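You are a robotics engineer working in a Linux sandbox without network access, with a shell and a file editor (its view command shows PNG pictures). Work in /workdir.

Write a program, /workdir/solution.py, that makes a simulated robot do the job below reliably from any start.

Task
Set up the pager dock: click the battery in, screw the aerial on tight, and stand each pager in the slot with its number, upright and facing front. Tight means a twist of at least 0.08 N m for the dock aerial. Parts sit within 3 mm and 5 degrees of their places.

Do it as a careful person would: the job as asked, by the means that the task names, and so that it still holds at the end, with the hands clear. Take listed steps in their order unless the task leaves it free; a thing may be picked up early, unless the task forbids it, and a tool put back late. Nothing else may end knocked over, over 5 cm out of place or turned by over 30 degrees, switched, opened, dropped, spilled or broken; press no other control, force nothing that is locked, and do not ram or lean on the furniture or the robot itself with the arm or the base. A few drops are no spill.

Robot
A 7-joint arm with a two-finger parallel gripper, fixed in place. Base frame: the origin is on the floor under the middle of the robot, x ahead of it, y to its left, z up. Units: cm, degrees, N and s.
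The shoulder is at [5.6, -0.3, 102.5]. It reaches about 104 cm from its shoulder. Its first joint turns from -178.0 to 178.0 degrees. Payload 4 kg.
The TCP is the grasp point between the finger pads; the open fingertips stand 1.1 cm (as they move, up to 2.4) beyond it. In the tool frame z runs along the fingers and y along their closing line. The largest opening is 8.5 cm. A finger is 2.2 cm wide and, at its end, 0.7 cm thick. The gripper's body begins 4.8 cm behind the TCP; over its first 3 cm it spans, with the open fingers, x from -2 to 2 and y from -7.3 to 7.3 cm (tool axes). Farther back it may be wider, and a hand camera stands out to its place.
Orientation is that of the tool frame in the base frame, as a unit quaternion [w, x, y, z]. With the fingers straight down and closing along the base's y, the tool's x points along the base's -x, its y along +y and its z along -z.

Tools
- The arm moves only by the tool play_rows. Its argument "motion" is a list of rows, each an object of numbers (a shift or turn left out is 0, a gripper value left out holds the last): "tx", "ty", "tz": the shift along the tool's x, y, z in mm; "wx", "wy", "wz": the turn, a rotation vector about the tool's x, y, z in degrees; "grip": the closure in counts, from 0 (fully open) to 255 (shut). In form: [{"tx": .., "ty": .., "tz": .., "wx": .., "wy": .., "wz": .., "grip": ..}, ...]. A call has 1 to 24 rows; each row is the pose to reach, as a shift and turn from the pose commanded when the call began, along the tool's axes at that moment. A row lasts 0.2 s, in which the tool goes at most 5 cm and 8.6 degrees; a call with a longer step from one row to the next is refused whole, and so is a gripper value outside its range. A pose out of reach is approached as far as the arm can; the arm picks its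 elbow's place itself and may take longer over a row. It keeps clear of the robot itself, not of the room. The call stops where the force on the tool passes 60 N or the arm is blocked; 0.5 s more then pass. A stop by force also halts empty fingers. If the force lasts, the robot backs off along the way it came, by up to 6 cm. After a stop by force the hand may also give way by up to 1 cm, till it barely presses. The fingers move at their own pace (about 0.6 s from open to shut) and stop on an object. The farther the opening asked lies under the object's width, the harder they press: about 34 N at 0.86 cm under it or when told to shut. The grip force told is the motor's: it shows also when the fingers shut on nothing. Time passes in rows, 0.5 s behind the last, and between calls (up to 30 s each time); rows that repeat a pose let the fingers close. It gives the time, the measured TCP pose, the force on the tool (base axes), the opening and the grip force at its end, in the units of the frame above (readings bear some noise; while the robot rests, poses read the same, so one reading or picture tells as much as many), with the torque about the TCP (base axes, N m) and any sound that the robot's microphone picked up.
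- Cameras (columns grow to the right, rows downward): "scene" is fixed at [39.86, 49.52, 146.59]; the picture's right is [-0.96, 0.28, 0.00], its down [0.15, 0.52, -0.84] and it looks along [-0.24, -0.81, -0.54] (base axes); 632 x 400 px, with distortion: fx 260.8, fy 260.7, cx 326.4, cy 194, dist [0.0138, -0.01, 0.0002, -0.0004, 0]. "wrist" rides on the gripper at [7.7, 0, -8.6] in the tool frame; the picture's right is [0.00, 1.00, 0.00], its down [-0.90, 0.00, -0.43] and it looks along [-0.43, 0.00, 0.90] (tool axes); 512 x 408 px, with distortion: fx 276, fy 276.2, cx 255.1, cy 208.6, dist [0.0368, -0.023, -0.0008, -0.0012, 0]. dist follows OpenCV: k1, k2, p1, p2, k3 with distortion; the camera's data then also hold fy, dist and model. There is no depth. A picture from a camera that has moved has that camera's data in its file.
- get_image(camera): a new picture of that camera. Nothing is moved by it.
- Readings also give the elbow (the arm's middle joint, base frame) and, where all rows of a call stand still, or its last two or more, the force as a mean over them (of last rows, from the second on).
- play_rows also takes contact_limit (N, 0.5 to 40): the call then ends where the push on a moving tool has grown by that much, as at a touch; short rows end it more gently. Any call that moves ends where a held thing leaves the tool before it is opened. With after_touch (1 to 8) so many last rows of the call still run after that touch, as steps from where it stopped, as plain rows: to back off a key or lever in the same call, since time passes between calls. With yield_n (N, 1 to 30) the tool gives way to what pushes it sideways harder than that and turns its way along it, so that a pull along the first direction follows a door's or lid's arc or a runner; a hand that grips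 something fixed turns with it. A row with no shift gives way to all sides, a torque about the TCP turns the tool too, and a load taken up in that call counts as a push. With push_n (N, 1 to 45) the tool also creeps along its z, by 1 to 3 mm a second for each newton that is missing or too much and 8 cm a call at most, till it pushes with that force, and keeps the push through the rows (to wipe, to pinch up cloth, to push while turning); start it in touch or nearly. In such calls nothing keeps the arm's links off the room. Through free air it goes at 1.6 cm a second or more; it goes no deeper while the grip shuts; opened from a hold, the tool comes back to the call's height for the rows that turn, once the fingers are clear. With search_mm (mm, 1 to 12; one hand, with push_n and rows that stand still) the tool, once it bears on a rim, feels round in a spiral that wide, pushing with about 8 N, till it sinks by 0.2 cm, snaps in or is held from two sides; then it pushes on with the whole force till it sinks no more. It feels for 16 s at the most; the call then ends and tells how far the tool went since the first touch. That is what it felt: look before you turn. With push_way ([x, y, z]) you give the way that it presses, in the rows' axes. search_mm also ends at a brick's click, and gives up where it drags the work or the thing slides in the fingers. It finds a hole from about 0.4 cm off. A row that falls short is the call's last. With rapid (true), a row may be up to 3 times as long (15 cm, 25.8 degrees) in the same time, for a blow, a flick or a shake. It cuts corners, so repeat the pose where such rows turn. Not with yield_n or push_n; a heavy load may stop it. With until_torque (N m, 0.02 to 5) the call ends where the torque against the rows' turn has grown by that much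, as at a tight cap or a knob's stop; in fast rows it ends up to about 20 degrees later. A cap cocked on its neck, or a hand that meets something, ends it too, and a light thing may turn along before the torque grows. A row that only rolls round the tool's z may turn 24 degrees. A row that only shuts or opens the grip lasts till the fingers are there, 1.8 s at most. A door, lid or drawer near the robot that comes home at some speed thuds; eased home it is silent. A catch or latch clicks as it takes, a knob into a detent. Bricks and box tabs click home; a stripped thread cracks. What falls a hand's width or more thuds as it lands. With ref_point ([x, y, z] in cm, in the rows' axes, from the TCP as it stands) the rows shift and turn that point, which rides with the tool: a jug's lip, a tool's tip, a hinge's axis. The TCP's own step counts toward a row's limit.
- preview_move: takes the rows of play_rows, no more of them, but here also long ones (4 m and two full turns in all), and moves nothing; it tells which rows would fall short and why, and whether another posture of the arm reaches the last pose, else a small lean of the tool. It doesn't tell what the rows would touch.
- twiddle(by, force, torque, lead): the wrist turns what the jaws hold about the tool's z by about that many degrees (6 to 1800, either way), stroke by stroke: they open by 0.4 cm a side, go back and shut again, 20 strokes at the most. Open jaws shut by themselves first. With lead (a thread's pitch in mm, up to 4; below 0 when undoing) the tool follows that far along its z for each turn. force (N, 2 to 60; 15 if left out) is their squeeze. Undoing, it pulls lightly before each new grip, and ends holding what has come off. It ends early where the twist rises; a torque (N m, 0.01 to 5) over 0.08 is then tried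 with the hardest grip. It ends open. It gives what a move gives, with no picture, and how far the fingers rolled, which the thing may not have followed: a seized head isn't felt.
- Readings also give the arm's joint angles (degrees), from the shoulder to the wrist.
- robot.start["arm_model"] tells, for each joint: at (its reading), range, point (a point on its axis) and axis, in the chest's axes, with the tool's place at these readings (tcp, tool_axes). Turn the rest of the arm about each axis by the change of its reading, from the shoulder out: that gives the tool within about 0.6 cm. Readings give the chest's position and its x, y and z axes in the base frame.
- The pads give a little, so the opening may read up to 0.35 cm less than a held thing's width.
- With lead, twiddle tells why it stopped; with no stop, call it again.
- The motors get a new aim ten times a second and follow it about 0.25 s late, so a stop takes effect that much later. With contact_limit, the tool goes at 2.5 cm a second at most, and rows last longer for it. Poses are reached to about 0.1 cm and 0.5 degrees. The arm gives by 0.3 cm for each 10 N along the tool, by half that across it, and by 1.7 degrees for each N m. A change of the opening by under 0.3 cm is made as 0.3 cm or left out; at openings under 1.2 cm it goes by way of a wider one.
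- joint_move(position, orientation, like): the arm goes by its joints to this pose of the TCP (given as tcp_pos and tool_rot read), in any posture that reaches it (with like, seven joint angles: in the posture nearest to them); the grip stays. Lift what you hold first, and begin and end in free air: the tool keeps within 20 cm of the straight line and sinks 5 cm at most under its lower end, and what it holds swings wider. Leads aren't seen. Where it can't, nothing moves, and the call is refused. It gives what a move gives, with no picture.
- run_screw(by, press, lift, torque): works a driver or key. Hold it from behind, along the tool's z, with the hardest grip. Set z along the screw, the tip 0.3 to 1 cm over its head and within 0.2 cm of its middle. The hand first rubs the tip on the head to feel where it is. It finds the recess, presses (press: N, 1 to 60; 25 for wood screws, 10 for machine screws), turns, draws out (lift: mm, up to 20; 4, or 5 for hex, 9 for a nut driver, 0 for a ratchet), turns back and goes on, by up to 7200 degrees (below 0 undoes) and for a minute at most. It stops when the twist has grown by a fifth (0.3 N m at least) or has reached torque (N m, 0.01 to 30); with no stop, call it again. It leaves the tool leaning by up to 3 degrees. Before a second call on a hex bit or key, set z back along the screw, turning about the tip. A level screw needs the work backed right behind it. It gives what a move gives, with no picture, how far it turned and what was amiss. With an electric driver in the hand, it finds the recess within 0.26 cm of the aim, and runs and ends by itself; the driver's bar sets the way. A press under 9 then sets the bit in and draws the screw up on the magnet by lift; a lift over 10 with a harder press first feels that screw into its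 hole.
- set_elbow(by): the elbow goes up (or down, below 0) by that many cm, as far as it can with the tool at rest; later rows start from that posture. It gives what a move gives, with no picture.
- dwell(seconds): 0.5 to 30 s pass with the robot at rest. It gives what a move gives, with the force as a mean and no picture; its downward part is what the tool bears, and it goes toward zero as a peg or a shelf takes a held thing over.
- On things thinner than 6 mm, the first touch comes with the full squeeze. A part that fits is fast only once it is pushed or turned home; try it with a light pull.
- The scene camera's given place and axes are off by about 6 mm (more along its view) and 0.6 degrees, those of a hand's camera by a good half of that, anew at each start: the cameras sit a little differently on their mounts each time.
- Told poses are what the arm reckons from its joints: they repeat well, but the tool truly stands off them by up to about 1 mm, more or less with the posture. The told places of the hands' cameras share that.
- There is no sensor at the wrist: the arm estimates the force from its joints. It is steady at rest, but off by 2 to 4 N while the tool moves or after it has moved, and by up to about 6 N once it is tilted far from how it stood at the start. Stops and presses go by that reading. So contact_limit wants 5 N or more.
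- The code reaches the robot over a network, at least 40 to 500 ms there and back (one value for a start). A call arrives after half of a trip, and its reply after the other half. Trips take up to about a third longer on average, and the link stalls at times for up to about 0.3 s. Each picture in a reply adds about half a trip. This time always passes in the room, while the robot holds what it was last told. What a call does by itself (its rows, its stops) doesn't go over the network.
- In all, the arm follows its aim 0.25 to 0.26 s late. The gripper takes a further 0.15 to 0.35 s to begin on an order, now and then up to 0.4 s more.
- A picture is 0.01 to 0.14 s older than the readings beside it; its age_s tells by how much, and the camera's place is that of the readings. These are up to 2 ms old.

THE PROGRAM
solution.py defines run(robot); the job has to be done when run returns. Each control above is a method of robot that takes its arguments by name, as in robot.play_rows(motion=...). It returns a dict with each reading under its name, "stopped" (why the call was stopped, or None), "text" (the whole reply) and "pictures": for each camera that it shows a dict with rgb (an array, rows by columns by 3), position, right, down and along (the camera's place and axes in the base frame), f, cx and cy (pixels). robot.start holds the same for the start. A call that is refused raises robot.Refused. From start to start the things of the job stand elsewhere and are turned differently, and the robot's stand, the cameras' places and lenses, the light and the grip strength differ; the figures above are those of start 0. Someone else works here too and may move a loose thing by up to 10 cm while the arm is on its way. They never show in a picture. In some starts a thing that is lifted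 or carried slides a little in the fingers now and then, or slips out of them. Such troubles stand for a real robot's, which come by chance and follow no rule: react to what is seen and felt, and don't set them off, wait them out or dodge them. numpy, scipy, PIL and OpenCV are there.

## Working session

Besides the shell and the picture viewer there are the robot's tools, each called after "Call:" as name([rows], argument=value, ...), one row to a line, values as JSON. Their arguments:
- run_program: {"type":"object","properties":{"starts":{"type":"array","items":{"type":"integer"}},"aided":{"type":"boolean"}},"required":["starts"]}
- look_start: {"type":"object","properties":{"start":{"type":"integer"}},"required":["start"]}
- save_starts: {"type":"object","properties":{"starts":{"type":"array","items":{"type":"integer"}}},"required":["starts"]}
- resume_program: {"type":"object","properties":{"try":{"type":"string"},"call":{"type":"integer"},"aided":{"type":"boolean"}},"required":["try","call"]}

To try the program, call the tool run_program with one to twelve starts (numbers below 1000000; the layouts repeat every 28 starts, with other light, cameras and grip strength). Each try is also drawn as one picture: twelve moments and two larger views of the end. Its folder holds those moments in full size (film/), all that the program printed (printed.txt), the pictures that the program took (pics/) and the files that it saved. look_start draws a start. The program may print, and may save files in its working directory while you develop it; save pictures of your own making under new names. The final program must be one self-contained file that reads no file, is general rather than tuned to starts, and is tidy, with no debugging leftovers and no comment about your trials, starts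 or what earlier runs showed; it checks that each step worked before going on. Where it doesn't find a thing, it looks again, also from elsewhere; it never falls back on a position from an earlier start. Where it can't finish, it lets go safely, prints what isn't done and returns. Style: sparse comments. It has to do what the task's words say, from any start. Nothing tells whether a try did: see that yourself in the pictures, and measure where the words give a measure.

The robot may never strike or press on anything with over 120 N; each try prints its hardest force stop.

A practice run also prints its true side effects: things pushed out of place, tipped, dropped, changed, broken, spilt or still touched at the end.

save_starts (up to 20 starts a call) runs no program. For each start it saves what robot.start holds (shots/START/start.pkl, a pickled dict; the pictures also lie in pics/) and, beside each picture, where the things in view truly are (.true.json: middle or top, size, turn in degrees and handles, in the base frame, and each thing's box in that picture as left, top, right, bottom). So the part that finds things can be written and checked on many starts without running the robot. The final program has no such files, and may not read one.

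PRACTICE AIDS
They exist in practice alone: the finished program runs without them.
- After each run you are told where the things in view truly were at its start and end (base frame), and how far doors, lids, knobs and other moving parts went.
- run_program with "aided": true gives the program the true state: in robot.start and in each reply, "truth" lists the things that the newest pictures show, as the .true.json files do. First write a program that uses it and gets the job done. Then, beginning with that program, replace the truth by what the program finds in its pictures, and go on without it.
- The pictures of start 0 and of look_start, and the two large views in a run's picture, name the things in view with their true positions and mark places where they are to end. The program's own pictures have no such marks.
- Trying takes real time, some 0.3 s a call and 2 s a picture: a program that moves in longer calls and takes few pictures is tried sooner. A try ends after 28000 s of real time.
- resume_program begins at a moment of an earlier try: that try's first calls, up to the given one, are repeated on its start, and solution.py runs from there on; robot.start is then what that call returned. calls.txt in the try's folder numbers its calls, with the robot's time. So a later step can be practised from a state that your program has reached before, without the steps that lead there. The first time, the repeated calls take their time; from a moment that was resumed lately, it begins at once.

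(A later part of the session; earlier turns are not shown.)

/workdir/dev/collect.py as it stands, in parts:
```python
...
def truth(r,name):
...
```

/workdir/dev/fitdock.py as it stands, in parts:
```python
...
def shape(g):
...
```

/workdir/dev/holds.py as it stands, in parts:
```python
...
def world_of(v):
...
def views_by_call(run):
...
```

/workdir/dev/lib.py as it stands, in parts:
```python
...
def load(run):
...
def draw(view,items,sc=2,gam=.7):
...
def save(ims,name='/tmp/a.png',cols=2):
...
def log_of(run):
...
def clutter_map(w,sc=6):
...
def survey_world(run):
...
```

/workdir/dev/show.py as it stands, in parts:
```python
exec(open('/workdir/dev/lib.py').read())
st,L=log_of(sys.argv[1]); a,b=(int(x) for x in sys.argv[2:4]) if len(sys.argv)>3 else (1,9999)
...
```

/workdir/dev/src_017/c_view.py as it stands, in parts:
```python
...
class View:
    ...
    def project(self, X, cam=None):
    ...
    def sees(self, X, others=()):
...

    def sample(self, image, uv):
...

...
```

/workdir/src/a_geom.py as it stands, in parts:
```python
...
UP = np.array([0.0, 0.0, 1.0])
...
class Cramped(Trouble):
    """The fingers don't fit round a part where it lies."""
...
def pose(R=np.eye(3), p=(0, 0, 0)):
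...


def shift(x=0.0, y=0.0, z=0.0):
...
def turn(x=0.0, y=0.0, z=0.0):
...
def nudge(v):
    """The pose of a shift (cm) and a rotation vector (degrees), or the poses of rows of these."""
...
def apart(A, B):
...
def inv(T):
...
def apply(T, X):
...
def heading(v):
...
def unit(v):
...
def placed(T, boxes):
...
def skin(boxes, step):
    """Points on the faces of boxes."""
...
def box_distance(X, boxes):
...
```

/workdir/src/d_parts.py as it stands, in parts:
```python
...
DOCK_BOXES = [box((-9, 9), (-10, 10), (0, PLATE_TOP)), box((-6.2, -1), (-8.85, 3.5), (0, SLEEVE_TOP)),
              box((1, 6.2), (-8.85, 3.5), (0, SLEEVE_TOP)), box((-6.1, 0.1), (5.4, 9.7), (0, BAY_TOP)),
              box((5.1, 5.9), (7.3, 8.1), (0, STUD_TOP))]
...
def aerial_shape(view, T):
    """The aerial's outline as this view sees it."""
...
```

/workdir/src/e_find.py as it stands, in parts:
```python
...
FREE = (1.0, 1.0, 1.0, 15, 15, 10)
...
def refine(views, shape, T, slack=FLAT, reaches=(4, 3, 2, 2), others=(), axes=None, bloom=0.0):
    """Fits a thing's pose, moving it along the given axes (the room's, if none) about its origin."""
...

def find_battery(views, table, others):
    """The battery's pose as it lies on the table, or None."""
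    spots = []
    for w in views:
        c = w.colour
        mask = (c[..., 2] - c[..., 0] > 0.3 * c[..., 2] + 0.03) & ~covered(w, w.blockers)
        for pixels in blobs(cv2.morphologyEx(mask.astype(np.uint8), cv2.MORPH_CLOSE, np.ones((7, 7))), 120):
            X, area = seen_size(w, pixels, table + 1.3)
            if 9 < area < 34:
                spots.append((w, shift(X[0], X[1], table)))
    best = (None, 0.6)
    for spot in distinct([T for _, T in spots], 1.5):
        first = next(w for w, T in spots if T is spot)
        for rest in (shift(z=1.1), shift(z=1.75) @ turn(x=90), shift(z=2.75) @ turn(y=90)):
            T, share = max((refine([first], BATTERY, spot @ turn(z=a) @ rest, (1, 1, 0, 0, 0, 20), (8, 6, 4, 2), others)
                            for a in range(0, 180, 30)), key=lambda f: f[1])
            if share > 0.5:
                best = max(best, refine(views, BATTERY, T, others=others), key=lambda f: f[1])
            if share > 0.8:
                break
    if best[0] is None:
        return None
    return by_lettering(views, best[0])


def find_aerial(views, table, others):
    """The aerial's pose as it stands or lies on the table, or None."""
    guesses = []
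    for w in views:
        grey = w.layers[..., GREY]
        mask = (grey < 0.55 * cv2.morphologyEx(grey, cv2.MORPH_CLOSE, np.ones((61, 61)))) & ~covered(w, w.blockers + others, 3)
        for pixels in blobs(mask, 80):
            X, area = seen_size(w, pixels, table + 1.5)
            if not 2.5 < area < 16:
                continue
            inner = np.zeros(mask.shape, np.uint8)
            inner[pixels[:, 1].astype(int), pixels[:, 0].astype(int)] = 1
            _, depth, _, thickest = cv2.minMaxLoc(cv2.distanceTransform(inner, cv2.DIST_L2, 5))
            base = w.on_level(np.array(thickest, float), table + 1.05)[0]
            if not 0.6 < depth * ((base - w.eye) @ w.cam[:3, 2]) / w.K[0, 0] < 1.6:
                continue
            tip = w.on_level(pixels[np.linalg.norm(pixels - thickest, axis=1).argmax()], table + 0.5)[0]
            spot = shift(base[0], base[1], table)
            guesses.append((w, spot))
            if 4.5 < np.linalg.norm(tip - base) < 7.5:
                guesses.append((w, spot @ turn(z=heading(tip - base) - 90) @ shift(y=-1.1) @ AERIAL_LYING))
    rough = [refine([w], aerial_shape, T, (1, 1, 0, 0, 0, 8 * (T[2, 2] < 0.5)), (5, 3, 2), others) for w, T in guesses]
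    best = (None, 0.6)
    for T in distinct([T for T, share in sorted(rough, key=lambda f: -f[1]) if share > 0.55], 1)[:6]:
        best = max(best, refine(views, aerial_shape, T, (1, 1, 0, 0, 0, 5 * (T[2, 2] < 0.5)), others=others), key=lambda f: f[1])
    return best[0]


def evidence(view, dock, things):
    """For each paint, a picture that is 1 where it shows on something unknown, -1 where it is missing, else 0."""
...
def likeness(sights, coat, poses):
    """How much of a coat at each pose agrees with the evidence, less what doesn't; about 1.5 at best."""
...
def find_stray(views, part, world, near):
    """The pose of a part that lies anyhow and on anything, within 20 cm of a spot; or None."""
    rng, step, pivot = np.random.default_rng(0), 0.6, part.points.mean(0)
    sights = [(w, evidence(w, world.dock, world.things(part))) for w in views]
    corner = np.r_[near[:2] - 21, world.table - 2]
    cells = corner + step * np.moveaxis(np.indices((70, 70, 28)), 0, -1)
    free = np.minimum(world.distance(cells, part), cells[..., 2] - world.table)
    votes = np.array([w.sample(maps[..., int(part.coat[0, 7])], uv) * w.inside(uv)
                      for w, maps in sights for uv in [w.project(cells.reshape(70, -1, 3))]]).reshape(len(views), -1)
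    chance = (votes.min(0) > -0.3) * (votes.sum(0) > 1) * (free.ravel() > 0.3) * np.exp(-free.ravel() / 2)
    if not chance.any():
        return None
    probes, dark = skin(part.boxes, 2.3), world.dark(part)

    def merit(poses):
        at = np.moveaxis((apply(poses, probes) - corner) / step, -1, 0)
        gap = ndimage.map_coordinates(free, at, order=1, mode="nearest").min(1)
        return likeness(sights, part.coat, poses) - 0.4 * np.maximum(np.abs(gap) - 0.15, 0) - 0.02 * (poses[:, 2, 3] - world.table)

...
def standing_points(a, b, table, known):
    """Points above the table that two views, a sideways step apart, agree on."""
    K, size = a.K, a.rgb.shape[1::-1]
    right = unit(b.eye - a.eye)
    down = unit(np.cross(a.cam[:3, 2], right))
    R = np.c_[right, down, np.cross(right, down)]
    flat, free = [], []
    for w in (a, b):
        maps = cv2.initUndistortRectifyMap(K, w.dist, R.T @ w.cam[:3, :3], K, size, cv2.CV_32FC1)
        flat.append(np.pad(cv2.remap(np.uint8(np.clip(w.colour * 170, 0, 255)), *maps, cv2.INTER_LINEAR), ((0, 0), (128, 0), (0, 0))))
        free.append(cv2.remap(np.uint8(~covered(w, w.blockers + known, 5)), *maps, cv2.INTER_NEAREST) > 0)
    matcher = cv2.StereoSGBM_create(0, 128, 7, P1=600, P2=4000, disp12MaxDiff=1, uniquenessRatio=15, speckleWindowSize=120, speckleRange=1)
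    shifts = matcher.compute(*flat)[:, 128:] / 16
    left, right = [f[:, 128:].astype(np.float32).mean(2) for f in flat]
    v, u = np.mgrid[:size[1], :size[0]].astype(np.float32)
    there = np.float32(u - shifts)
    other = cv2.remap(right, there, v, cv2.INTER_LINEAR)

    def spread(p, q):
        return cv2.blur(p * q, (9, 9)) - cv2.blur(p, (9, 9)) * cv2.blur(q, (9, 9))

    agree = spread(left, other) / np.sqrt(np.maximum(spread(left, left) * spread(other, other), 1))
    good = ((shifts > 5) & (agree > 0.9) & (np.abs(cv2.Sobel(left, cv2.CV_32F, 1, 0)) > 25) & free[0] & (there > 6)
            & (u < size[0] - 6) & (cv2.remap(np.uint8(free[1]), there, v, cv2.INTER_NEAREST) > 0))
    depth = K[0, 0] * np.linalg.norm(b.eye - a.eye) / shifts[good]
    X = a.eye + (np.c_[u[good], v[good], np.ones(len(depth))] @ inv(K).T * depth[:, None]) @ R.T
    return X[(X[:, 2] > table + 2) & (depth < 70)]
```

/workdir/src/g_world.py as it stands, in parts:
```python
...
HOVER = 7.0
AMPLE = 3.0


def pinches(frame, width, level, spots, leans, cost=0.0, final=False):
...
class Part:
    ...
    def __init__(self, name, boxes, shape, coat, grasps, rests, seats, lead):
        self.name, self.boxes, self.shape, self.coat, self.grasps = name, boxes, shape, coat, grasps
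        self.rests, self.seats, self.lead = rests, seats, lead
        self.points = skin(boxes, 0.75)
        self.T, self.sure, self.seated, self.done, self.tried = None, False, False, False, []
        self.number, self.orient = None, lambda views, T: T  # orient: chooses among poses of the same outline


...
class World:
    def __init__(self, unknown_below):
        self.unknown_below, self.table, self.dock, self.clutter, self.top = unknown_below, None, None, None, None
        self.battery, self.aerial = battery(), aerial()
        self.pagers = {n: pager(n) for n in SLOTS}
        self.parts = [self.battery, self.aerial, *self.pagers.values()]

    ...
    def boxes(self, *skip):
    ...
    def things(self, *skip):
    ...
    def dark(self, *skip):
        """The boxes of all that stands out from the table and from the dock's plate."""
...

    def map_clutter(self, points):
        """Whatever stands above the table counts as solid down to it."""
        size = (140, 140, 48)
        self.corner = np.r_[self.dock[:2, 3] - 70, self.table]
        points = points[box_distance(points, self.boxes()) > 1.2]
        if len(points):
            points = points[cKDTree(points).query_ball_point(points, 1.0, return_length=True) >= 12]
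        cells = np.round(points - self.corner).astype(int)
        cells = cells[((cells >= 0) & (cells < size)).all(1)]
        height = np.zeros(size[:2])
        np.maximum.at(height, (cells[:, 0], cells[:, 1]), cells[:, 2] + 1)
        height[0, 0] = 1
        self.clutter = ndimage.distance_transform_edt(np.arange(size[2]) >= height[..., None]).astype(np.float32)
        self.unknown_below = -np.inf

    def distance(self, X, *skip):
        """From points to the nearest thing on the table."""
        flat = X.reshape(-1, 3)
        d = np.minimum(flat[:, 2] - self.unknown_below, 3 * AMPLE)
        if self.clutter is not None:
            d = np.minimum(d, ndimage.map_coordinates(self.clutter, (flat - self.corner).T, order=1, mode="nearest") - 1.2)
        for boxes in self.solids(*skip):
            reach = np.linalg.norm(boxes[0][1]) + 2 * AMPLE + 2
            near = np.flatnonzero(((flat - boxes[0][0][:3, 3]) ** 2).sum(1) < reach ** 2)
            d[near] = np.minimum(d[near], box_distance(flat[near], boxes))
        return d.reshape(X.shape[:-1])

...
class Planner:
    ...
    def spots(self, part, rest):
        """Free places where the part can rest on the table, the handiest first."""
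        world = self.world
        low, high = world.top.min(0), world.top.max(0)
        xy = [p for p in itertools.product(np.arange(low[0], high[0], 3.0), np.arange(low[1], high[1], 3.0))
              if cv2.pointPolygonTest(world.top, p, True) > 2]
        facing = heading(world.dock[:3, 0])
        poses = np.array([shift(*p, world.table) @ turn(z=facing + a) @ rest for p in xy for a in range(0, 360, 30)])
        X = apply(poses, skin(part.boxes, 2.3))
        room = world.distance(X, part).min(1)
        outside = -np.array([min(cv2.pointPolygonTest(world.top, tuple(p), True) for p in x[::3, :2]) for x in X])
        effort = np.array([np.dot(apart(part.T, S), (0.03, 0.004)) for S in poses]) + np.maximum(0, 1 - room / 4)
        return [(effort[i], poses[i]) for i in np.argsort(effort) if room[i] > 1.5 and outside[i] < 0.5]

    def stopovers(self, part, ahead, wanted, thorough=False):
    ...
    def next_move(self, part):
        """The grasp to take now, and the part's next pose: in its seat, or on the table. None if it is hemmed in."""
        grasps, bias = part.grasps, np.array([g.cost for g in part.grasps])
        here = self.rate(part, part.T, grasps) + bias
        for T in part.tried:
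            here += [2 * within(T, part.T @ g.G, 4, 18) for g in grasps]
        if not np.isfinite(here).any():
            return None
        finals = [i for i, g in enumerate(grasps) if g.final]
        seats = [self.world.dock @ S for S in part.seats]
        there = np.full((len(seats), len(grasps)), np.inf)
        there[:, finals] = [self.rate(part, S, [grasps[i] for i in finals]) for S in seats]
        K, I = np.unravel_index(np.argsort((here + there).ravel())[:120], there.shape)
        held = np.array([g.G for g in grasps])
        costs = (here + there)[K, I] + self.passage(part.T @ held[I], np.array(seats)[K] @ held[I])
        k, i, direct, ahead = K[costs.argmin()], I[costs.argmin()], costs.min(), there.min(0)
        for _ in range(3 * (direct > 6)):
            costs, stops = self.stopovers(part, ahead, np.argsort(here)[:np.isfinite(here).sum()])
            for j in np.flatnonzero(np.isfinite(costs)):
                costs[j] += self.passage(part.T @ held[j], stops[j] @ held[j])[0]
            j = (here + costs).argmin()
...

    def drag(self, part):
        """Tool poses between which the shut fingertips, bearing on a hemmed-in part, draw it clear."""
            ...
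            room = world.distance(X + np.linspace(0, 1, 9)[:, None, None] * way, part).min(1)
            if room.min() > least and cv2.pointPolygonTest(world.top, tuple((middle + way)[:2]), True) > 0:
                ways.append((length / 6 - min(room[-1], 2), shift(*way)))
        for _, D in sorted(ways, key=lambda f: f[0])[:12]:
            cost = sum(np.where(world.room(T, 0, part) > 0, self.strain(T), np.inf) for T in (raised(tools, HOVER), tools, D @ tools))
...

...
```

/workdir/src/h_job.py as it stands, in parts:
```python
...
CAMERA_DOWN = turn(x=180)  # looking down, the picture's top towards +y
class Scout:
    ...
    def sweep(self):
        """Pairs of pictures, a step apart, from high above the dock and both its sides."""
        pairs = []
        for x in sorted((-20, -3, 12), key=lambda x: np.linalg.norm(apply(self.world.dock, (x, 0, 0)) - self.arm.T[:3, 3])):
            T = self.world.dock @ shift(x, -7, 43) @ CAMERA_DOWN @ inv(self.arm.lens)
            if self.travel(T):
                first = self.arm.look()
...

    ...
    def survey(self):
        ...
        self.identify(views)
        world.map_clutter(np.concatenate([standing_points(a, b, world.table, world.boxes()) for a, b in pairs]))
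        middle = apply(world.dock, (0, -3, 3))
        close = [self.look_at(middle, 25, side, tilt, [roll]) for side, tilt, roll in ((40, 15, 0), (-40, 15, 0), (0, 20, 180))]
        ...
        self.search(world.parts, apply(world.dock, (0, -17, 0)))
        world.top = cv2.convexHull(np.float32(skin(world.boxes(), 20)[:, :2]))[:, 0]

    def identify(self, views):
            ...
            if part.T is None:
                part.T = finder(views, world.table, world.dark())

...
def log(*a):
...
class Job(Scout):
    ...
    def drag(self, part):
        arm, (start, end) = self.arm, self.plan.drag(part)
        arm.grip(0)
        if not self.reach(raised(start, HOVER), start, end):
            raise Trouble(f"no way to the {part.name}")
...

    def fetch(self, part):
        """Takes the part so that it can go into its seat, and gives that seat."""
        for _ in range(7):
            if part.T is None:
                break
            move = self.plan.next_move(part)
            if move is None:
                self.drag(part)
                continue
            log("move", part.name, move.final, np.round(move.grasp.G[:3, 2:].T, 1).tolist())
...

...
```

```bash
cd /workdir && cat > /tmp/q.py <<'E'
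exec(open('/workdir/dev/lib.py').read())
st,L=log_of('018')
for k in (126,146,168,189,290,2159):
    print(k,L[k-1][2]['text'][:900].replace('\n',' | '));print()
E
python /tmp/q.py; python dev/show.py 018 1866 1880 q| cut -c1-200
```

```text
126 t: 248.7 | tcp_pos: [62.77, 15.15, 94.59] | tool_rot: [-0.319, 0.462, 0.804, 0.197] | wrist_force: [-0.2, -1.3, 1.3] | torque: [0.21, -0.25, -0.11] | width: 7.01 | gripper_force: 0.0 | joint angles: [-10.6, 62.0, -24.2, 41.7, -18.7, 97.6, 115.9] | elbow: [42.32, -7.4, 122.4] | joints allow a turn about the tool's z of: [310.0, -70.0] | the forearm leant on something, up to 33 N | chest position: [-0.02, 0.0, 102.48] | chest axes: [[1.0, 0.0, 0.0001], [0.0, 1.0, -0.0001], [-0.0001, 0.0001, 1.0]] | hardest press of base, trunk or arm so far: 32 N

146 t: 293.1 | tcp_pos: [65.04, 15.83, 105.12] | tool_rot: [-0.341, 0.604, 0.619, 0.368] | wrist_force: [0.4, -0.7, 1.6] | torque: [-0.12, -0.17, -0.03] | width: 5.52 | gripper_force: 38.6 | joint angles: [-29.6, 52.7, -43.2, 64.5, -28.6, 72.5, 100.7] | elbow: [34.51, -17.0, 128.39] | joints allow a turn about the tool's z of: [290.0, -120.0] | the wrist leant on something, up to 53 N | chest position: [-0.03, -0.01, 102.48] | chest axes: [[1.0, 0.0, 0.0002], [0.0, 1.0, -0.0001], [-0.0002, 0.0001, 1.0]] | hardest press of base, trunk or arm so far: 40 N | stops so far: 1 | stopped in row 12: the arm was blocked; the commanded pose is now the measured one

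168 t: 345.5 | tcp_pos: [63.0, 15.11, 94.65] | tool_rot: [-0.318, 0.466, 0.801, 0.2] | wrist_force: [0.4, -1.4, 0.2] | torque: [0.15, -0.14, -0.16] | width: 7.01 | gripper_force: 0.1 | joint angles: [-11.5, 62.4, -26.8, 41.7, -16.9, 96.9, 114.7] | elbow: [42.29, -8.01, 122.2] | joints allow a turn about the tool's z of: [300.0, -70.0] | the forearm leant on something, up to 53 N | chest position: [-0.01, -0.01, 102.48] | chest axes: [[1.0, 0.0, 0.0], [0.0, 1.0, 0.0], [0.0, 0.0, 1.0]] | hardest press of base, trunk or arm so far: 43 N | stops so far: 2 | stopped in row 9: the arm was blocked (forearm on something outside); the commanded pose is now the measured one

189 t: 390.1 | tcp_pos: [64.64, 15.44, 105.24] | tool_rot: [-0.353, 0.614, 0.612, 0.353] | wrist_force: [1.7, -2.5, 2.5] | torque: [-0.08, -0.02, 0.24] | width: 5.47 | gripper_force: 38.7 | joint angles: [-29.1, 52.4, -41.8, 63.6, -29.1, 74.7, 98.5] | elbow: [34.62, -16.69, 128.5] | joints allow a turn about the tool's z of: [290.0, -120.0] | the wrist leant on something, up to 17 N | chest position: [-0.01, -0.01, 102.48] | chest axes: [[1.0, 0.0, 0.0], [0.0, 1.0, 0.0], [0.0, 0.0, 1.0]] | hardest press of base, trunk or arm so far: 43 N | stops so far: 3 | stopped in row 11: the arm was blocked; the commanded pose is now the measured one

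290 t: 575.9 | tcp_pos: [61.92, -12.59, 113.91] | tool_rot: [-0.006, 0.966, -0.258, 0.012] | wrist_force: [-0.7, 0.1, 4.6] | torque: [0.06, 0.02, 0.12] | width: 3.79 | gripper_force: 0.0 | joint angles: [-9.2, 39.4, 13.4, 32.6, -9.7, 107.3, -13.4] | elbow: [32.4, -4.8, 134.89] | joints allow a turn about the tool's z of: [170.0, -200.0] | chest position: [-0.01, 0.01, 102.49] | chest axes: [[1.0, 0.0, 0.0001], [0.0, 1.0, 0.0], [-0.0001, 0.0, 1.0]] | hardest press of base, trunk or arm so far: 43 N | stops so far: 4, the hardest at 73 N | stopped in row 4: the force on the tool passed its limit at 73 N (the readings are from after the stop); the commanded pose is now the measured one

2159 t: 4680.3 | tcp_pos: [58.99, 12.79, 98.86] | tool_rot: [-0.331, 0.461, 0.801, 0.19] | wrist_force: [-0.1, -1.8, 1.1] | torque: [0.24, -0.39, -0.23] | width: 4.99 | gripper_force: 0.0 | joint angles: [-10.7, 54.1, -14.1, 49.3, -26.9, 101.3, 120.3] | elbow: [39.3, -6.9, 127.3] | joints allow a turn about the tool's z of: [310.0, -60.0] | the wrist leant on something, up to 20 N | chest position: [-0.03, 0.01, 102.48] | chest axes: [[1.0, 0.0, 0.0003], [0.0, 1.0, -0.0003], [-0.0003, 0.0003, 1.0]] | hardest press of base, trunk or arm so far: 43 N | stops so far: 11, the hardest at 73 N | stopped in row 11: the force on the tool changed by as much as was asked; the commanded pose now lies on the row's line, as far along as the tool got

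1866 4124s let_go/rise/glide play_ 7 p 16.11 7.6 9.03 F 3.4 -1.9 1.7 Mz 0.27 w 7.01 q -44 30 -58 130 8 -22 23
1867 4125s by_joints/follow/glide play_ 2 p 16.09 7.59 13.01 F 5.4 -1.8 2.1 Mz 0.51 w 7.01 q -52 25 -66 127 10 -13 19
1868 4131s <genexpr>/by_joints/swing_to joint 0 p 15.77 8.29 12.97 F 2.5 0.0 1.7 Mz -0.02 w 7.01 q -4 38 -39 61 22 87 0
1869 4132s by_joints/follow/glide play_ 2 p 15.74 8.27 9.91 F 2.8 -0.7 1.8 Mz -0.02 w 7.01 q -5 38 -38 65 23 82 0
1870 pick/sight/look 1948_wrist.png
1871 4137s come_down/lower/glide play_ 20 8 p 15.74 8.17 5.12 F 2.0 -1.5 0.6 Mz 0.1 w 7.01 q -5 40 -37 72 24 75 -1
1872 pick/sight/look 1950_wrist.png
1873 4140s come_down/lower/glide play_ 9 8 p 15.69 8.13 2.87 F 1.6 -0.9 1.0 Mz -0.07 w 7.01 q -5 41 -36 74 24 71 -2
1874 4142s fetch/pick/grip play_ 1 p 15.7 8.13 2.91 F 1.7 -1.0 1.1 Mz -0.1 w 5.47 q -5 41 -36 74 24 71 -2
1875 4143s pick/rise/glide play_ 4 p 15.71 8.19 6.5 F 0.6 -1.8 -0.1 Mz 0.07 w 5.47 q -5 39 -37 70 23 77 -1
1876 pick/check_hold/look 1954_wrist.png
1878 4149s by_rows/follow/glide play_ 23 p 0.01 -16.02 13.99 F 3.0 -0.5 -0.4 Mz 0.09 w 5.47 q 12 19 -45 88 13 77 -29
1879 4149s place/withdraw/grip play_ 1 p 0.01 -16.02 14.04 F 2.8 -0.4 -0.4 Mz 0.07 w 5.47 q 12 19 -45 88 13 77 -29
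```

```bash
cd /workdir && cat > /tmp/q.py <<'E'
exec(open('/workdir/dev/lib.py').read())
w,sv,pairs=survey_world('018')
w.map_clutter(np.concatenate([standing_points(a,b,w.table,w.boxes()) for a,b in pairs]))
st,L=log_of('018')
ims=[cv2.resize(st['pictures']['scene']['rgb'],(512,324))]+[v.rgb for v in sv[:1]]+[a.rgb for a,b in pairs]+[clutter_map(w,6)[:390,14:526]]
save(ims,cols=3)
print(apply(inv(w.dock),[[5.6,-.3,102.5]]), heading(w.dock[:3,0]))
E
python /tmp/q.py; cat shots/10/pics/000_scene.true.json | python -c "
import json,sys
d=json.load(sys.stdin)
for t in (d if isinstance(d,list) else d.get('things',d)): print({k:t[k] for k in t if k in('name','centre','size','yaw','top')})"
```

```text
[[ 29.31476176 -44.74950733  11.6245236 ]] -90.19845415663487
{'name': 'number six pager', 'centre': [33.4, 54.2, 91.6], 'size': [4.5, 1.5, 9.2], 'yaw': -80.0}
{'name': 'number three pager', 'centre': [31.5, 45.8, 91.6], 'size': [4.5, 1.5, 9.2], 'yaw': -110.0}
{'name': 'number eight pager', 'centre': [32.3, 34.0, 91.6], 'size': [4.5, 1.5, 9.2], 'yaw': -79.0}
{'name': 'number one pager', 'centre': [31.2, 26.2, 91.6], 'size': [4.5, 1.5, 9.2], 'yaw': -92.0}
{'name': 'number four pager', 'centre': [30.9, 17.3, 91.6], 'size': [4.5, 1.5, 9.2], 'yaw': -88.0}
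{'name': 'number seven pager', 'centre': [30.6, 9.9, 91.6], 'size': [4.5, 1.5, 9.2], 'yaw': -86.0}
{'name': 'number two pager', 'centre': [47.5, 44.9, 91.6], 'size': [4.5, 1.5, 9.2], 'yaw': -91.0}
{'name': 'number five pager', 'centre': [48.9, 11.0, 91.6], 'size': [4.5, 1.5, 9.2], 'yaw': -93.0}
{'name': 'dock battery', 'centre': [67.7, 17.4, 92.0], 'size': [5.5, 3.5, 2.2], 'yaw': 93.0}
{'name': 'dock aerial', 'centre': [45.1, 53.2, 94.4], 'size': [2.2, 2.2, 7.0], 'yaw': -96.0}
```

View /tmp/a.png

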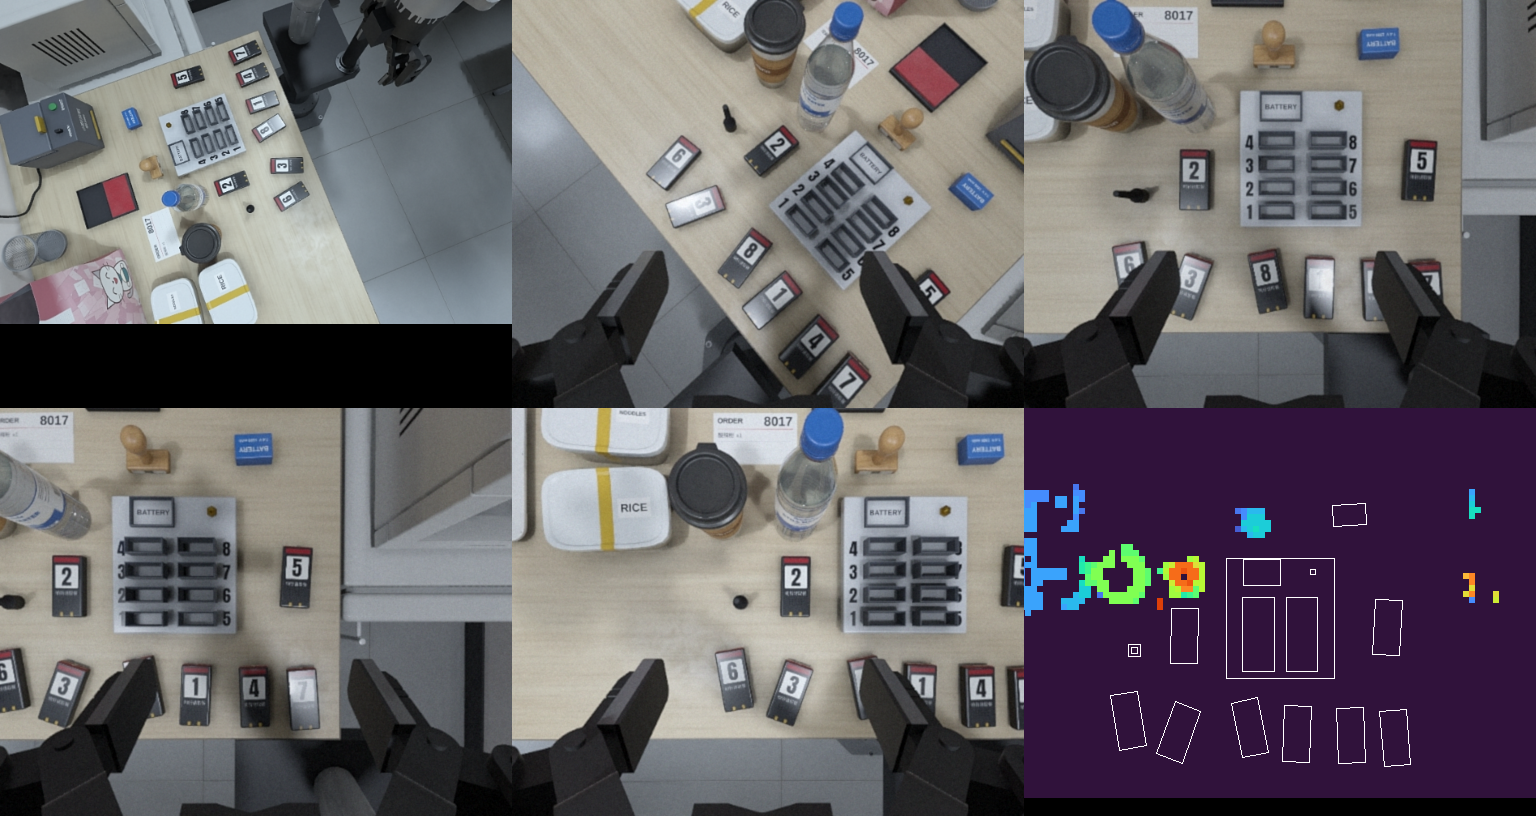

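```bash
cd /workdir && ls runs/*/log.pkl; cat > /tmp/q.py <<'E'
exec(open('/workdir/dev/lib.py').read())
ims=[]
for run in ('018','017_start1','014','009','008_start12','007_start11'):
  try:
    w,sv,pairs=survey_world(run)
  except Exception as e: print(run,e); continue
  ax=np.arange(-60,60.); ay=np.arange(50,-40,-1.)
  P=np.stack([*np.meshgrid(ax,ay),np.zeros((len(ay),len(ax)))],-1); X=apply(w.dock,P)
  near=(box_distance(X,placed(w.dock,DOCK_BOXES[:1]))<8)&(box_distance(X,w.boxes())>1.5)
  D=np.full(P.shape[:2],9.); cnt=0
  for v in sv[:7]:
    seen=v.sees(X.reshape(-1,3)).reshape(X.shape[:2])
    c=v.sample(cv2.blur(v.colour,(3,3)),v.project(X))+.02
    r=np.log(c/np.median(c[near&seen],0)); b=r.mean(-1); d=np.linalg.norm(r-b[...,None],axis=-1)
    D=np.minimum(D,np.where(seen&(b>-.6)&(b<.35),d,9))
  im=np.zeros(D.shape+(3,),np.uint8); im[D<9]=60; im[D<.12]=(0,0,255); im[D<.09]=(0,160,255); im[D<.06]=(0,255,0); im[D<.04]=(255,255,0); im[D<.02]=255
  ims.append(cv2.resize(im,None,fx=4,fy=4,interpolation=0))
save(ims,cols=3)
E
python /tmp/q.py
```

```text
runs/008_start0/log.pkl
runs/008_start12/log.pkl
runs/009_start0/log.pkl
runs/010_start25/log.pkl
runs/014_start25/log.pkl
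runs/015_start25/log.pkl
runs/016_start25/log.pkl
runs/017_start1/log.pkl
runs/017_start25/log.pkl
runs/018_start10/log.pkl
007_start11 [Errno 2] No such file or directory: '/workdir/runs/007_start11/log.pkl'
```

View /tmp/a.png

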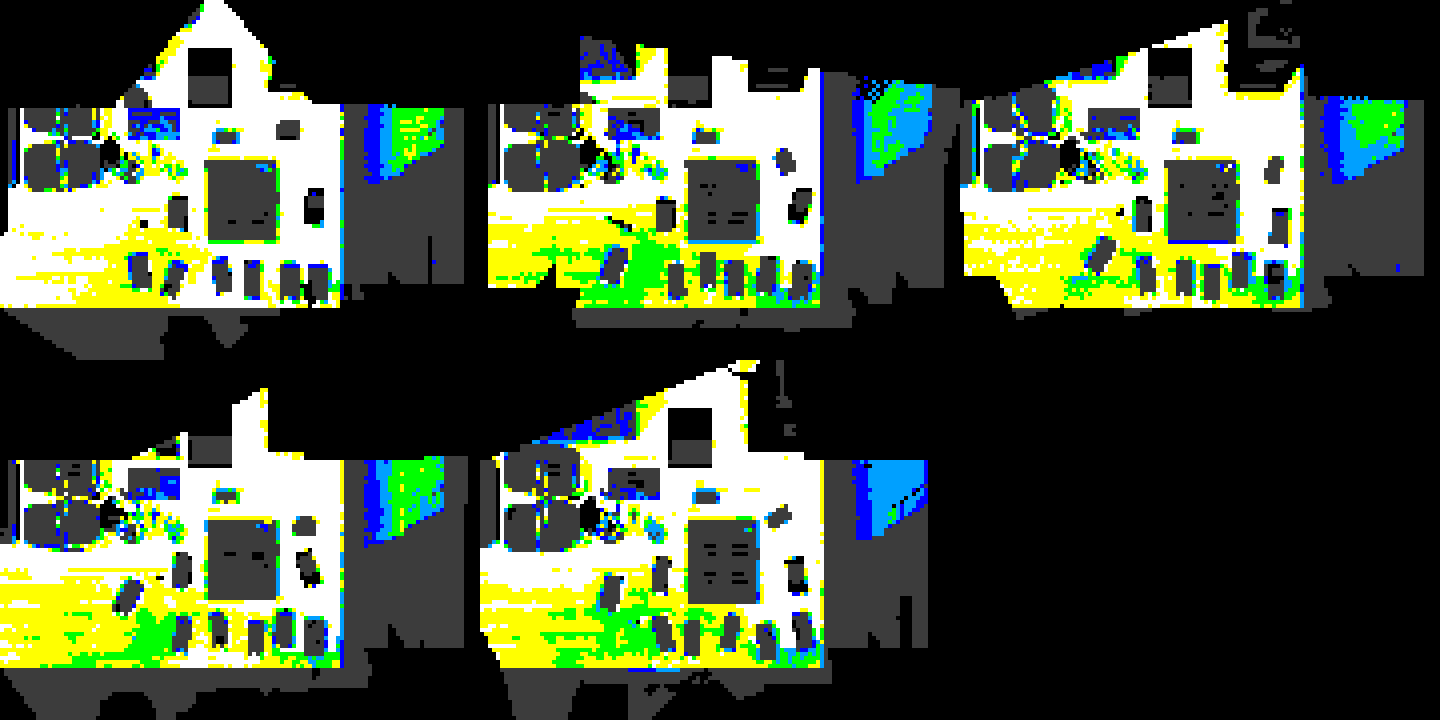

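```bash
cd /workdir && cat > /tmp/q.py <<'E'
exec(open('/workdir/dev/holds.py').read().split("if __name__")[0])
V=views_by_call('018'); ks=[k for k in V if 212<k<332]; print(ks)
ims=[draw(V[k],[],1,.7) for k in ks[:4]]
v=V[ks[-1]]; T=V[min(k for k in V if k>332)].state['parts']['aerial']
for k in ks[-2:]:
    v=V[k]; ims.append(draw(v,[(v.project(apply(T,aerial_shape(v,T).edges[:,:3])),(255,0,0))],1))
save(ims,cols=3)
print(V[ks[1]].truth.get('dock aerial'))
E
python /tmp/q.py
```

```text
[217, 220, 223, 227, 231, 234, 237, 240, 243, 246, 249, 252, 255, 258, 261, 264, 267, 270, 282, 285, 301, 304, 307, 316, 319, 322, 328, 331]
{'name': 'dock aerial', 'centre': [49.3, 33.8, 96.1], 'size': [2.2, 2.2, 7.0], 'yaw': -86.0, 'tilt': 97, 'foot_top_z': [94.3, 97.8]}
```

View /tmp/a.png

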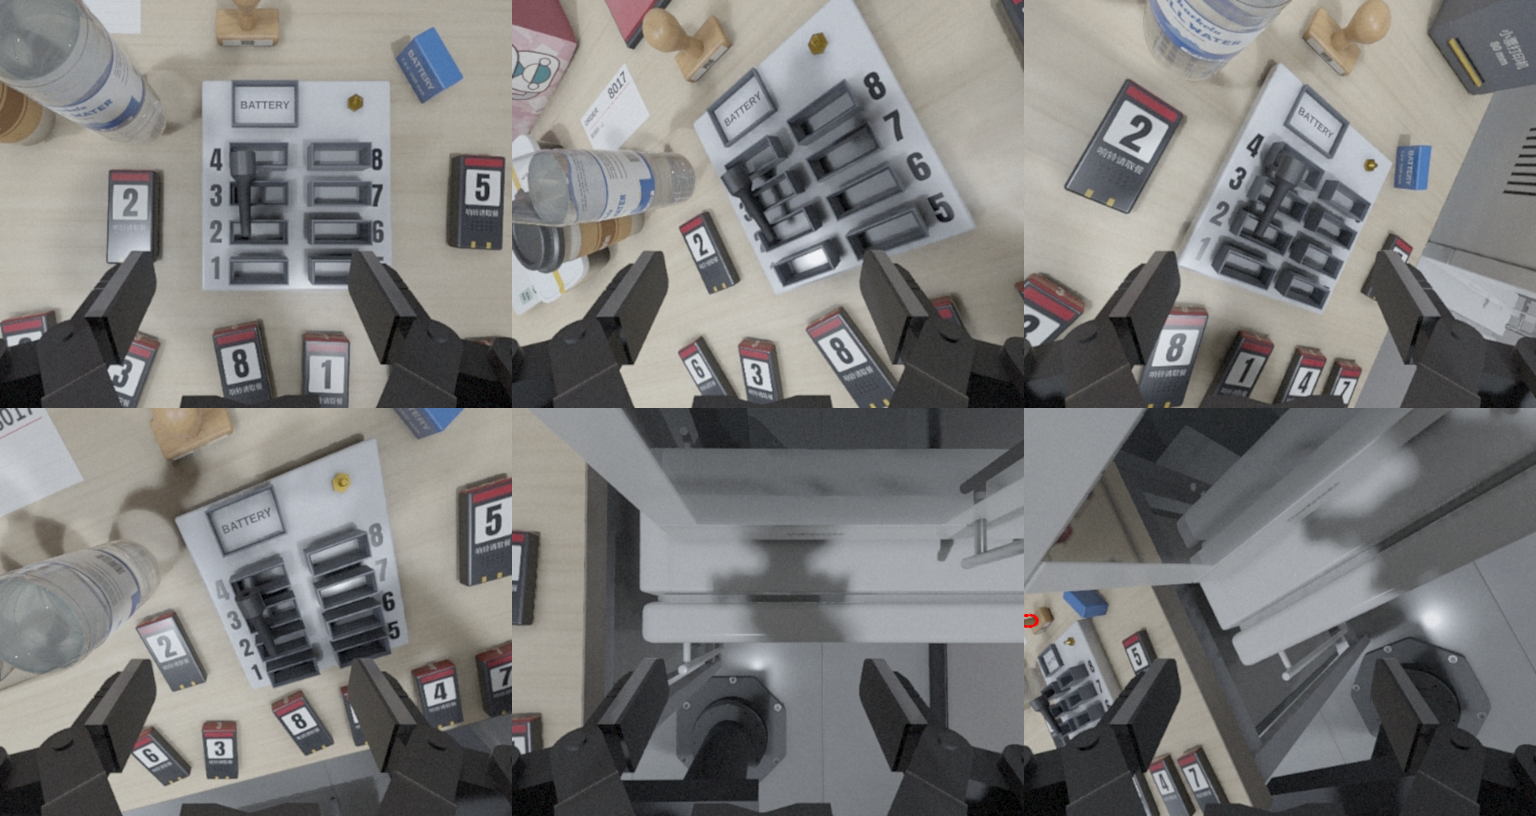

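```bash
cd /workdir && cat > /tmp/q.py <<'E'
exec(open('/workdir/dev/holds.py').read().split("if __name__")[0])
log=print
V=views_by_call('018'); ks=[k for k in V if 212<k<332]
w=world_of(V[ks[1]]); p=w.aerial
views=[V[k] for k in ks[:4]]
near=apply(w.dock,(-4,3,0))
ims=[]
for v in views:
    e=evidence(v,w.dock,w.things(p)); ims.append(np.uint8(np.repeat(127+127*e[...,:1].clip(-1,1),3,2)))
T=find_stray(views,p,w,near); print(T if T is None else (apply(T,[0,0,3.5]),T[:3,2]))
d=w.dock[:3,:3]@np.array([0,-1,0.]); R=Rotation.align_vectors([unit(d+[0,0,-.12])],[UP])[0].as_matrix()
T=pose(R,(49.3,33.8,96.1))@shift(z=-3.5); print(likeness([(v,evidence(v,w.dock,w.things(p))) for v in views],p.coat,T[None]), refine(views,p.shape,T,FREE,(6,4,3,2,2),w.dark(p))[1],refine(views,p.shape,T,FREE,(6,4,3,2,2),w.things(p))[1])
for v in views: ims.append(np.uint8(np.repeat(np.clip(v.layers[...,:1]*500,0,255),3,2)))
save([i[40:330,100:420] for i in ims],cols=4)
E
python /tmp/q.py
```

```text
stray aerial [[0.13, 0.07], [0.1, 0.0], [0.38, 0.0], [0.18, 0.05], [0.42, 0.05], [0.1, 0.0]]
None
[0.18] 0.9259259259259259 0.473162978887558
```

View /tmp/a.png

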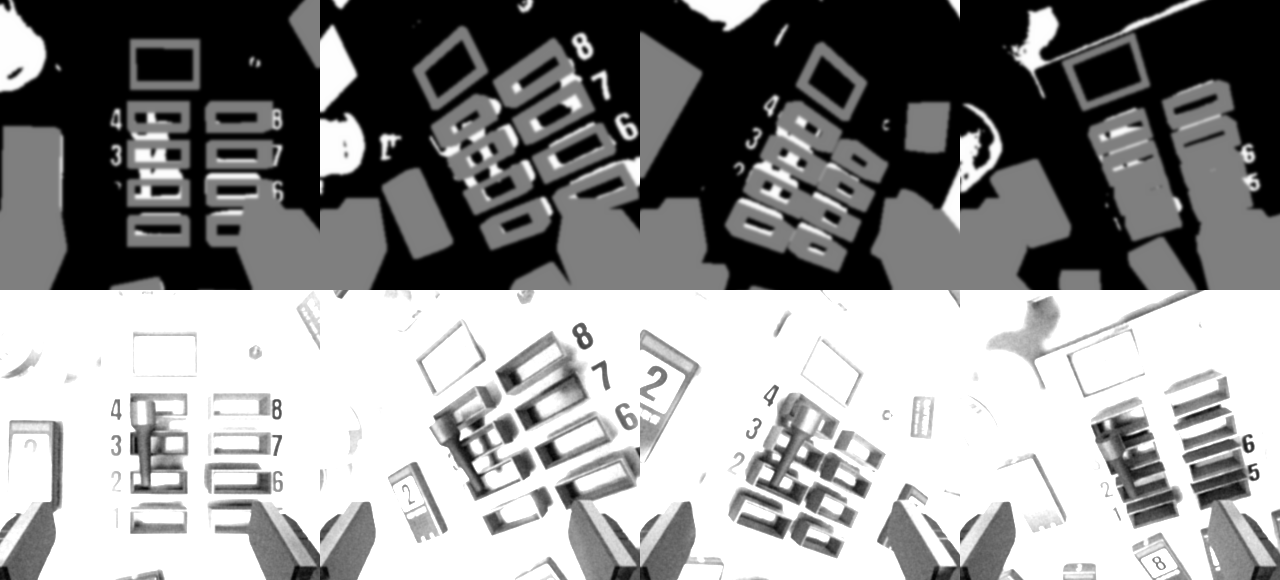

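```bash
cd /workdir && cp -r src dev/src_018 && python - <<'E'
import re
def sub(f,a,b):
    s=open(f).read(); assert s.count(a)==1,(f,a,s.count(a)); open(f,'w').write(s.replace(a,b))
f='src/e_find.py'
sub(f,'''    return X[(X[:, 2] > table + 2) & (depth < 70)]
''','''    return X[(X[:, 2] > table + 2) & (depth < 70)]


def bare_top(views, X, sample):
    """Which of a grid of points on the table's level are in view, and which of them look like the sample's points."""
    seen, bare = np.zeros((2, *sample.shape), bool)
    for view in views:
        visible = view.sees(X.reshape(-1, 3)).reshape(sample.shape)
        if (visible & sample).sum() > 50:
            c = np.log(view.sample(cv2.blur(view.colour, (3, 3)), view.project(X)) + 0.02)
            c -= np.median(c[visible & sample], 0)
            seen |= visible
            bare |= visible & (c.std(-1) < 0.05) & (np.abs(c.mean(-1) + 0.1) < 0.5)
    return seen, bare
''')
sub(f,'''def find_battery(views, table, others):
    """The battery's pose as it lies on the table, or None."""
    spots = []
''','''def find_battery(views, world):
    """The battery's pose as it lies on the table, or None."""
    table, others, spots = world.table, world.dark(), []
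''')
sub(f,'''            if 9 < area < 34:
''','''            if 9 < area < 34 and world.may_lie(X, w):
''')
sub(f,'''def find_aerial(views, table, others):
    """The aerial's pose as it stands or lies on the table, or None."""
    guesses = []
''','''def find_aerial(views, world):
    """The aerial's pose as it stands or lies on the table, or None."""
    table, others, guesses = world.table, world.dark(), []
''')
sub(f,'''            if not 2.5 < area < 16:
''','''            if not (2.5 < area < 16 and world.may_lie(X, w)):
''')
sub(f,'''    chance = (votes.min(0) > -0.3) * (votes.sum(0) > 1) * (free.ravel() > 0.3) * np.exp(-free.ravel() / 2)
''','''    possible = (votes.min(0) > -0.3) & (votes.sum(0) > 1) & ((free > 0.3) & (world.footing(cells) > -2)).ravel()
    chance = possible * np.exp(-free.ravel() / 2)
''')
f='src/g_world.py'
sub(f,'''AMPLE = 3.0
''','''AMPLE = 3.0
UNSEEN_HEIGHT = 25
''')
sub(f,'''self.clutter, self.top = unknown''','''self.clutter, self.ground = unknown''')
s=open(f).read()
a=s.index('    def map_clutter(self, points):'); b=s.index('    def distance(self, X, *skip):')
s=s[:a]+'''    def map_room(self, views, points):
        """Points above the table count as solid down to it; so does all that is far from its bare top, save in front."""
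        size, things = (140, 140, 48), self.boxes()
        self.corner = np.r_[self.dock[:2, 3] - 70, self.table]
        X = self.corner + np.moveaxis(np.indices((*size[:2], 1)), 0, -1)[:, :, 0]
        taken = box_distance(X, things) < 1.5
        seen, bare = bare_top(views, X, ~taken & (box_distance(X, placed(self.dock, DOCK_BOXES)) < 8))
        patches = ndimage.label(ndimage.binary_opening(bare | taken, np.ones((3, 3))))[0]
        top = patches == patches[70, 70]
        self.ground = ndimage.distance_transform_edt(top) - ndimage.distance_transform_edt(~top)
        known = seen & (ndimage.distance_transform_edt(~ndimage.binary_fill_holes(top)) < 5.5) | taken
        height = np.where(known | (apply(inv(self.dock), X)[..., 1] < -10), 0, UNSEEN_HEIGHT)
        points = points[box_distance(points, things) > 1.2]
        if len(points):
            points = points[cKDTree(points).query_ball_point(points, 1.0, return_length=True) >= 12]
        cells = np.round(points - self.corner).astype(int)
        cells = cells[((cells >= 0) & (cells < size)).all(1)]
        np.maximum.at(height, (cells[:, 0], cells[:, 1]), cells[:, 2] + 1)
        self.clutter = ndimage.distance_transform_edt(np.arange(size[2]) >= height[..., None]).astype(np.float32)
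        self.unknown_below = -np.inf

    def footing(self, X):
        """How far within the table's bare top points lie, seen from above."""
        cells = (X - self.corner).reshape(-1, 3)[:, :2].T
        return ndimage.map_coordinates(self.ground, cells, order=1, mode="nearest").reshape(X.shape[:-1])

    def may_lie(self, X, view):
        steep = unit(view.eye - X)[2] > 0.65
        return steep and (self.ground is None or self.footing(X) > -2.5 and self.distance(X + UP, *self.parts) > 0)

'''+s[b:]
open(f,'w').write(s)
sub(f,'''        low, high = world.top.min(0), world.top.max(0)
        xy = [p for p in itertools.product(np.arange(low[0], high[0], 3.0), np.arange(low[1], high[1], 3.0))
              if cv2.pointPolygonTest(world.top, p, True) > 2]
        facing = heading(world.dock[:3, 0])
        poses = np.array([shift(*p, world.table) @ turn(z=facing + a) @ rest for p in xy for a in range(0, 360, 30)])
        X = apply(poses, skin(part.boxes, 2.3))
        room = world.distance(X, part).min(1)
        outside = -np.array([min(cv2.pointPolygonTest(world.top, tuple(p), True) for p in x[::3, :2]) for x in X])
        effort = np.array([np.dot(apart(part.T, S), (0.03, 0.004)) for S in poses]) + np.maximum(0, 1 - room / 4)
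        return [(effort[i], poses[i]) for i in np.argsort(effort) if room[i] > 1.5 and outside[i] < 0.5]
''','''        grid = itertools.product(range(-30, 31, 3), range(-24, 19, 3), [0], [0], [0], range(0, 360, 30))
        poses = world.dock @ nudge(list(grid)) @ rest
        poses = poses[world.footing(apply(poses, skin(part.boxes, 2.3))).min(1) > 1.5]
        room = world.distance(apply(poses, skin(part.boxes, 2.3)), part).min(1)
        poses, room = poses[room > 1.5], room[room > 1.5]
        effort = np.array([np.dot(apart(part.T, S), (0.03, 0.004)) for S in poses]) + np.maximum(0, 1 - room / 4)
        return [(effort[i], poses[i]) for i in np.argsort(effort)]
''')
sub(f,'''        if not np.isfinite(here).any():
            return None
        finals''','''        finals''')
sub(f,'''        K, I = np.unravel_index(''','''        if not np.isfinite(there).any():
            raise Cramped(f"no room for the hand at the place for the {part.name}")
        if not np.isfinite(here).any():
            return None
        K, I = np.unravel_index(''')
sub(f,'''cv2.pointPolygonTest(world.top, tuple((middle + way)[:2]), True) > 0:''','''world.footing(X + way).min() > min(world.footing(X).min(), 2):''')
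f='src/h_job.py'
sub(f,'''                part.T = finder(views, world.table, world.dark())''','''                part.T = finder(views, world)''')
sub(f,'''        for x in sorted((-20, -3, 12), key=lambda x: np.linalg.norm(apply(self.world.dock, (x, 0, 0)) - self.arm.T[:3, 3])):
            T = self.world.dock @ shift(x, -7, 43) @ CAMERA_DOWN @ inv(self.arm.lens)
''','''        stations = ((-20, 0), (-3, 0), (5, 25), (12, 0))
        for x, tilt in stations[::1 if apply(inv(self.world.dock), self.arm.T[:3, 3])[0] < -4 else -1]:
            T = self.world.dock @ shift(x, -7, 43) @ turn(x=tilt) @ CAMERA_DOWN @ inv(self.arm.lens)
''')
sub(f,'''from high above the dock and both its sides."""''','''of the table all round the dock, from high above."""''')
sub(f,'''        world.map_clutter(np.concatenate([standing_points(a, b, world.table, world.boxes()) for a, b in pairs]))
''','''        self.map_room(pairs)
''')
sub(f,'''        world.top = cv2.convexHull(np.float32(skin(world.boxes(), 20)[:, :2]))[:, 0]
''','''        self.map_room(pairs)

    def map_room(self, pairs):
        world = self.world
        world.map_room(sum(pairs, ()), np.concatenate([standing_points(a, b, world.table, world.boxes()) for a, b in pairs]))
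''')
sub(f,'''        for _ in range(7):
            if part.T is None:
                break
            move = self.plan.next_move(part)
            if move is None:
                self.drag(part)
''','''        for _ in range(7):
            if part.T is None:
                break
            move = self.plan.next_move(part)
            if move is None:
                self.drag(part)
''')
sub(f,'''        arm, (start, end) = self.arm, self.plan.drag(part)
''','''        arm, (start, end) = self.arm, self.plan.drag(part)
        part.drags += 1
''')
f='src/g_world.py'
sub(f,'''        self.T, self.sure, self.seated, self.done, self.tried = None, False, False, False, []
''','''        self.T, self.sure, self.seated, self.done, self.tried, self.drags = None, False, False, False, [], 0
''')
sub(f,'''        for _, D in sorted(ways, key=lambda f: f[0])[:12]:''','''        for _, D in sorted(ways, key=lambda f: f[0])[:12 * (part.drags < 5)]:''')
E
cat dev/stands.py; cat > /tmp/q.py <<'E'
exec(open('/workdir/dev/lib.py').read())
ims=[]
for run in ('018','017_start1','014','009','008_start12'):
    w,sv,pairs=survey_world(run); t=time.time()
    P=np.concatenate([standing_points(a,b,w.table,w.boxes()) for a,b in pairs])
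    w.map_room(sv[:7],P); print(time.time()-t)
    ims.append(clutter_map(w,5))
save(ims,cols=3)
E
python /tmp/q.py
```

```text
exec(open('/workdir/dev/lib.py').read())
def truth_of(s):
    th={}
    for c in ('scene','wrist'):
        for t in json.load(open(f'/workdir/shots/{s}/pics/000_{c}.true.json'))['things']: th[t['name']]=t
    return th
KNOWN={10:(50.5,29.0,-90),11:(49.1,-29.3,-135),12:(42.1,-36.4,-135)}
def dock_of(s):
    th=truth_of(s); d=th.get('pager dock')
    if d: return shift(*d['centre'][:2],90.9)@turn(z=d['yaw'])
    if s in KNOWN: return shift(*KNOWN[s][:2],90.9)@turn(z=KNOWN[s][2])
    yaw=180 if s==4 else -135
    c=np.mean([th[f'number {n} pager']['centre'] for n in 'three eight one four seven'.split()],0)
    return shift(*c[:2],90.9)@turn(z=yaw)@shift(-2.7,18,0)
0.5504167079925537
0.5204977989196777
0.5357213020324707
0.5086081027984619
0.5037891864776611
```

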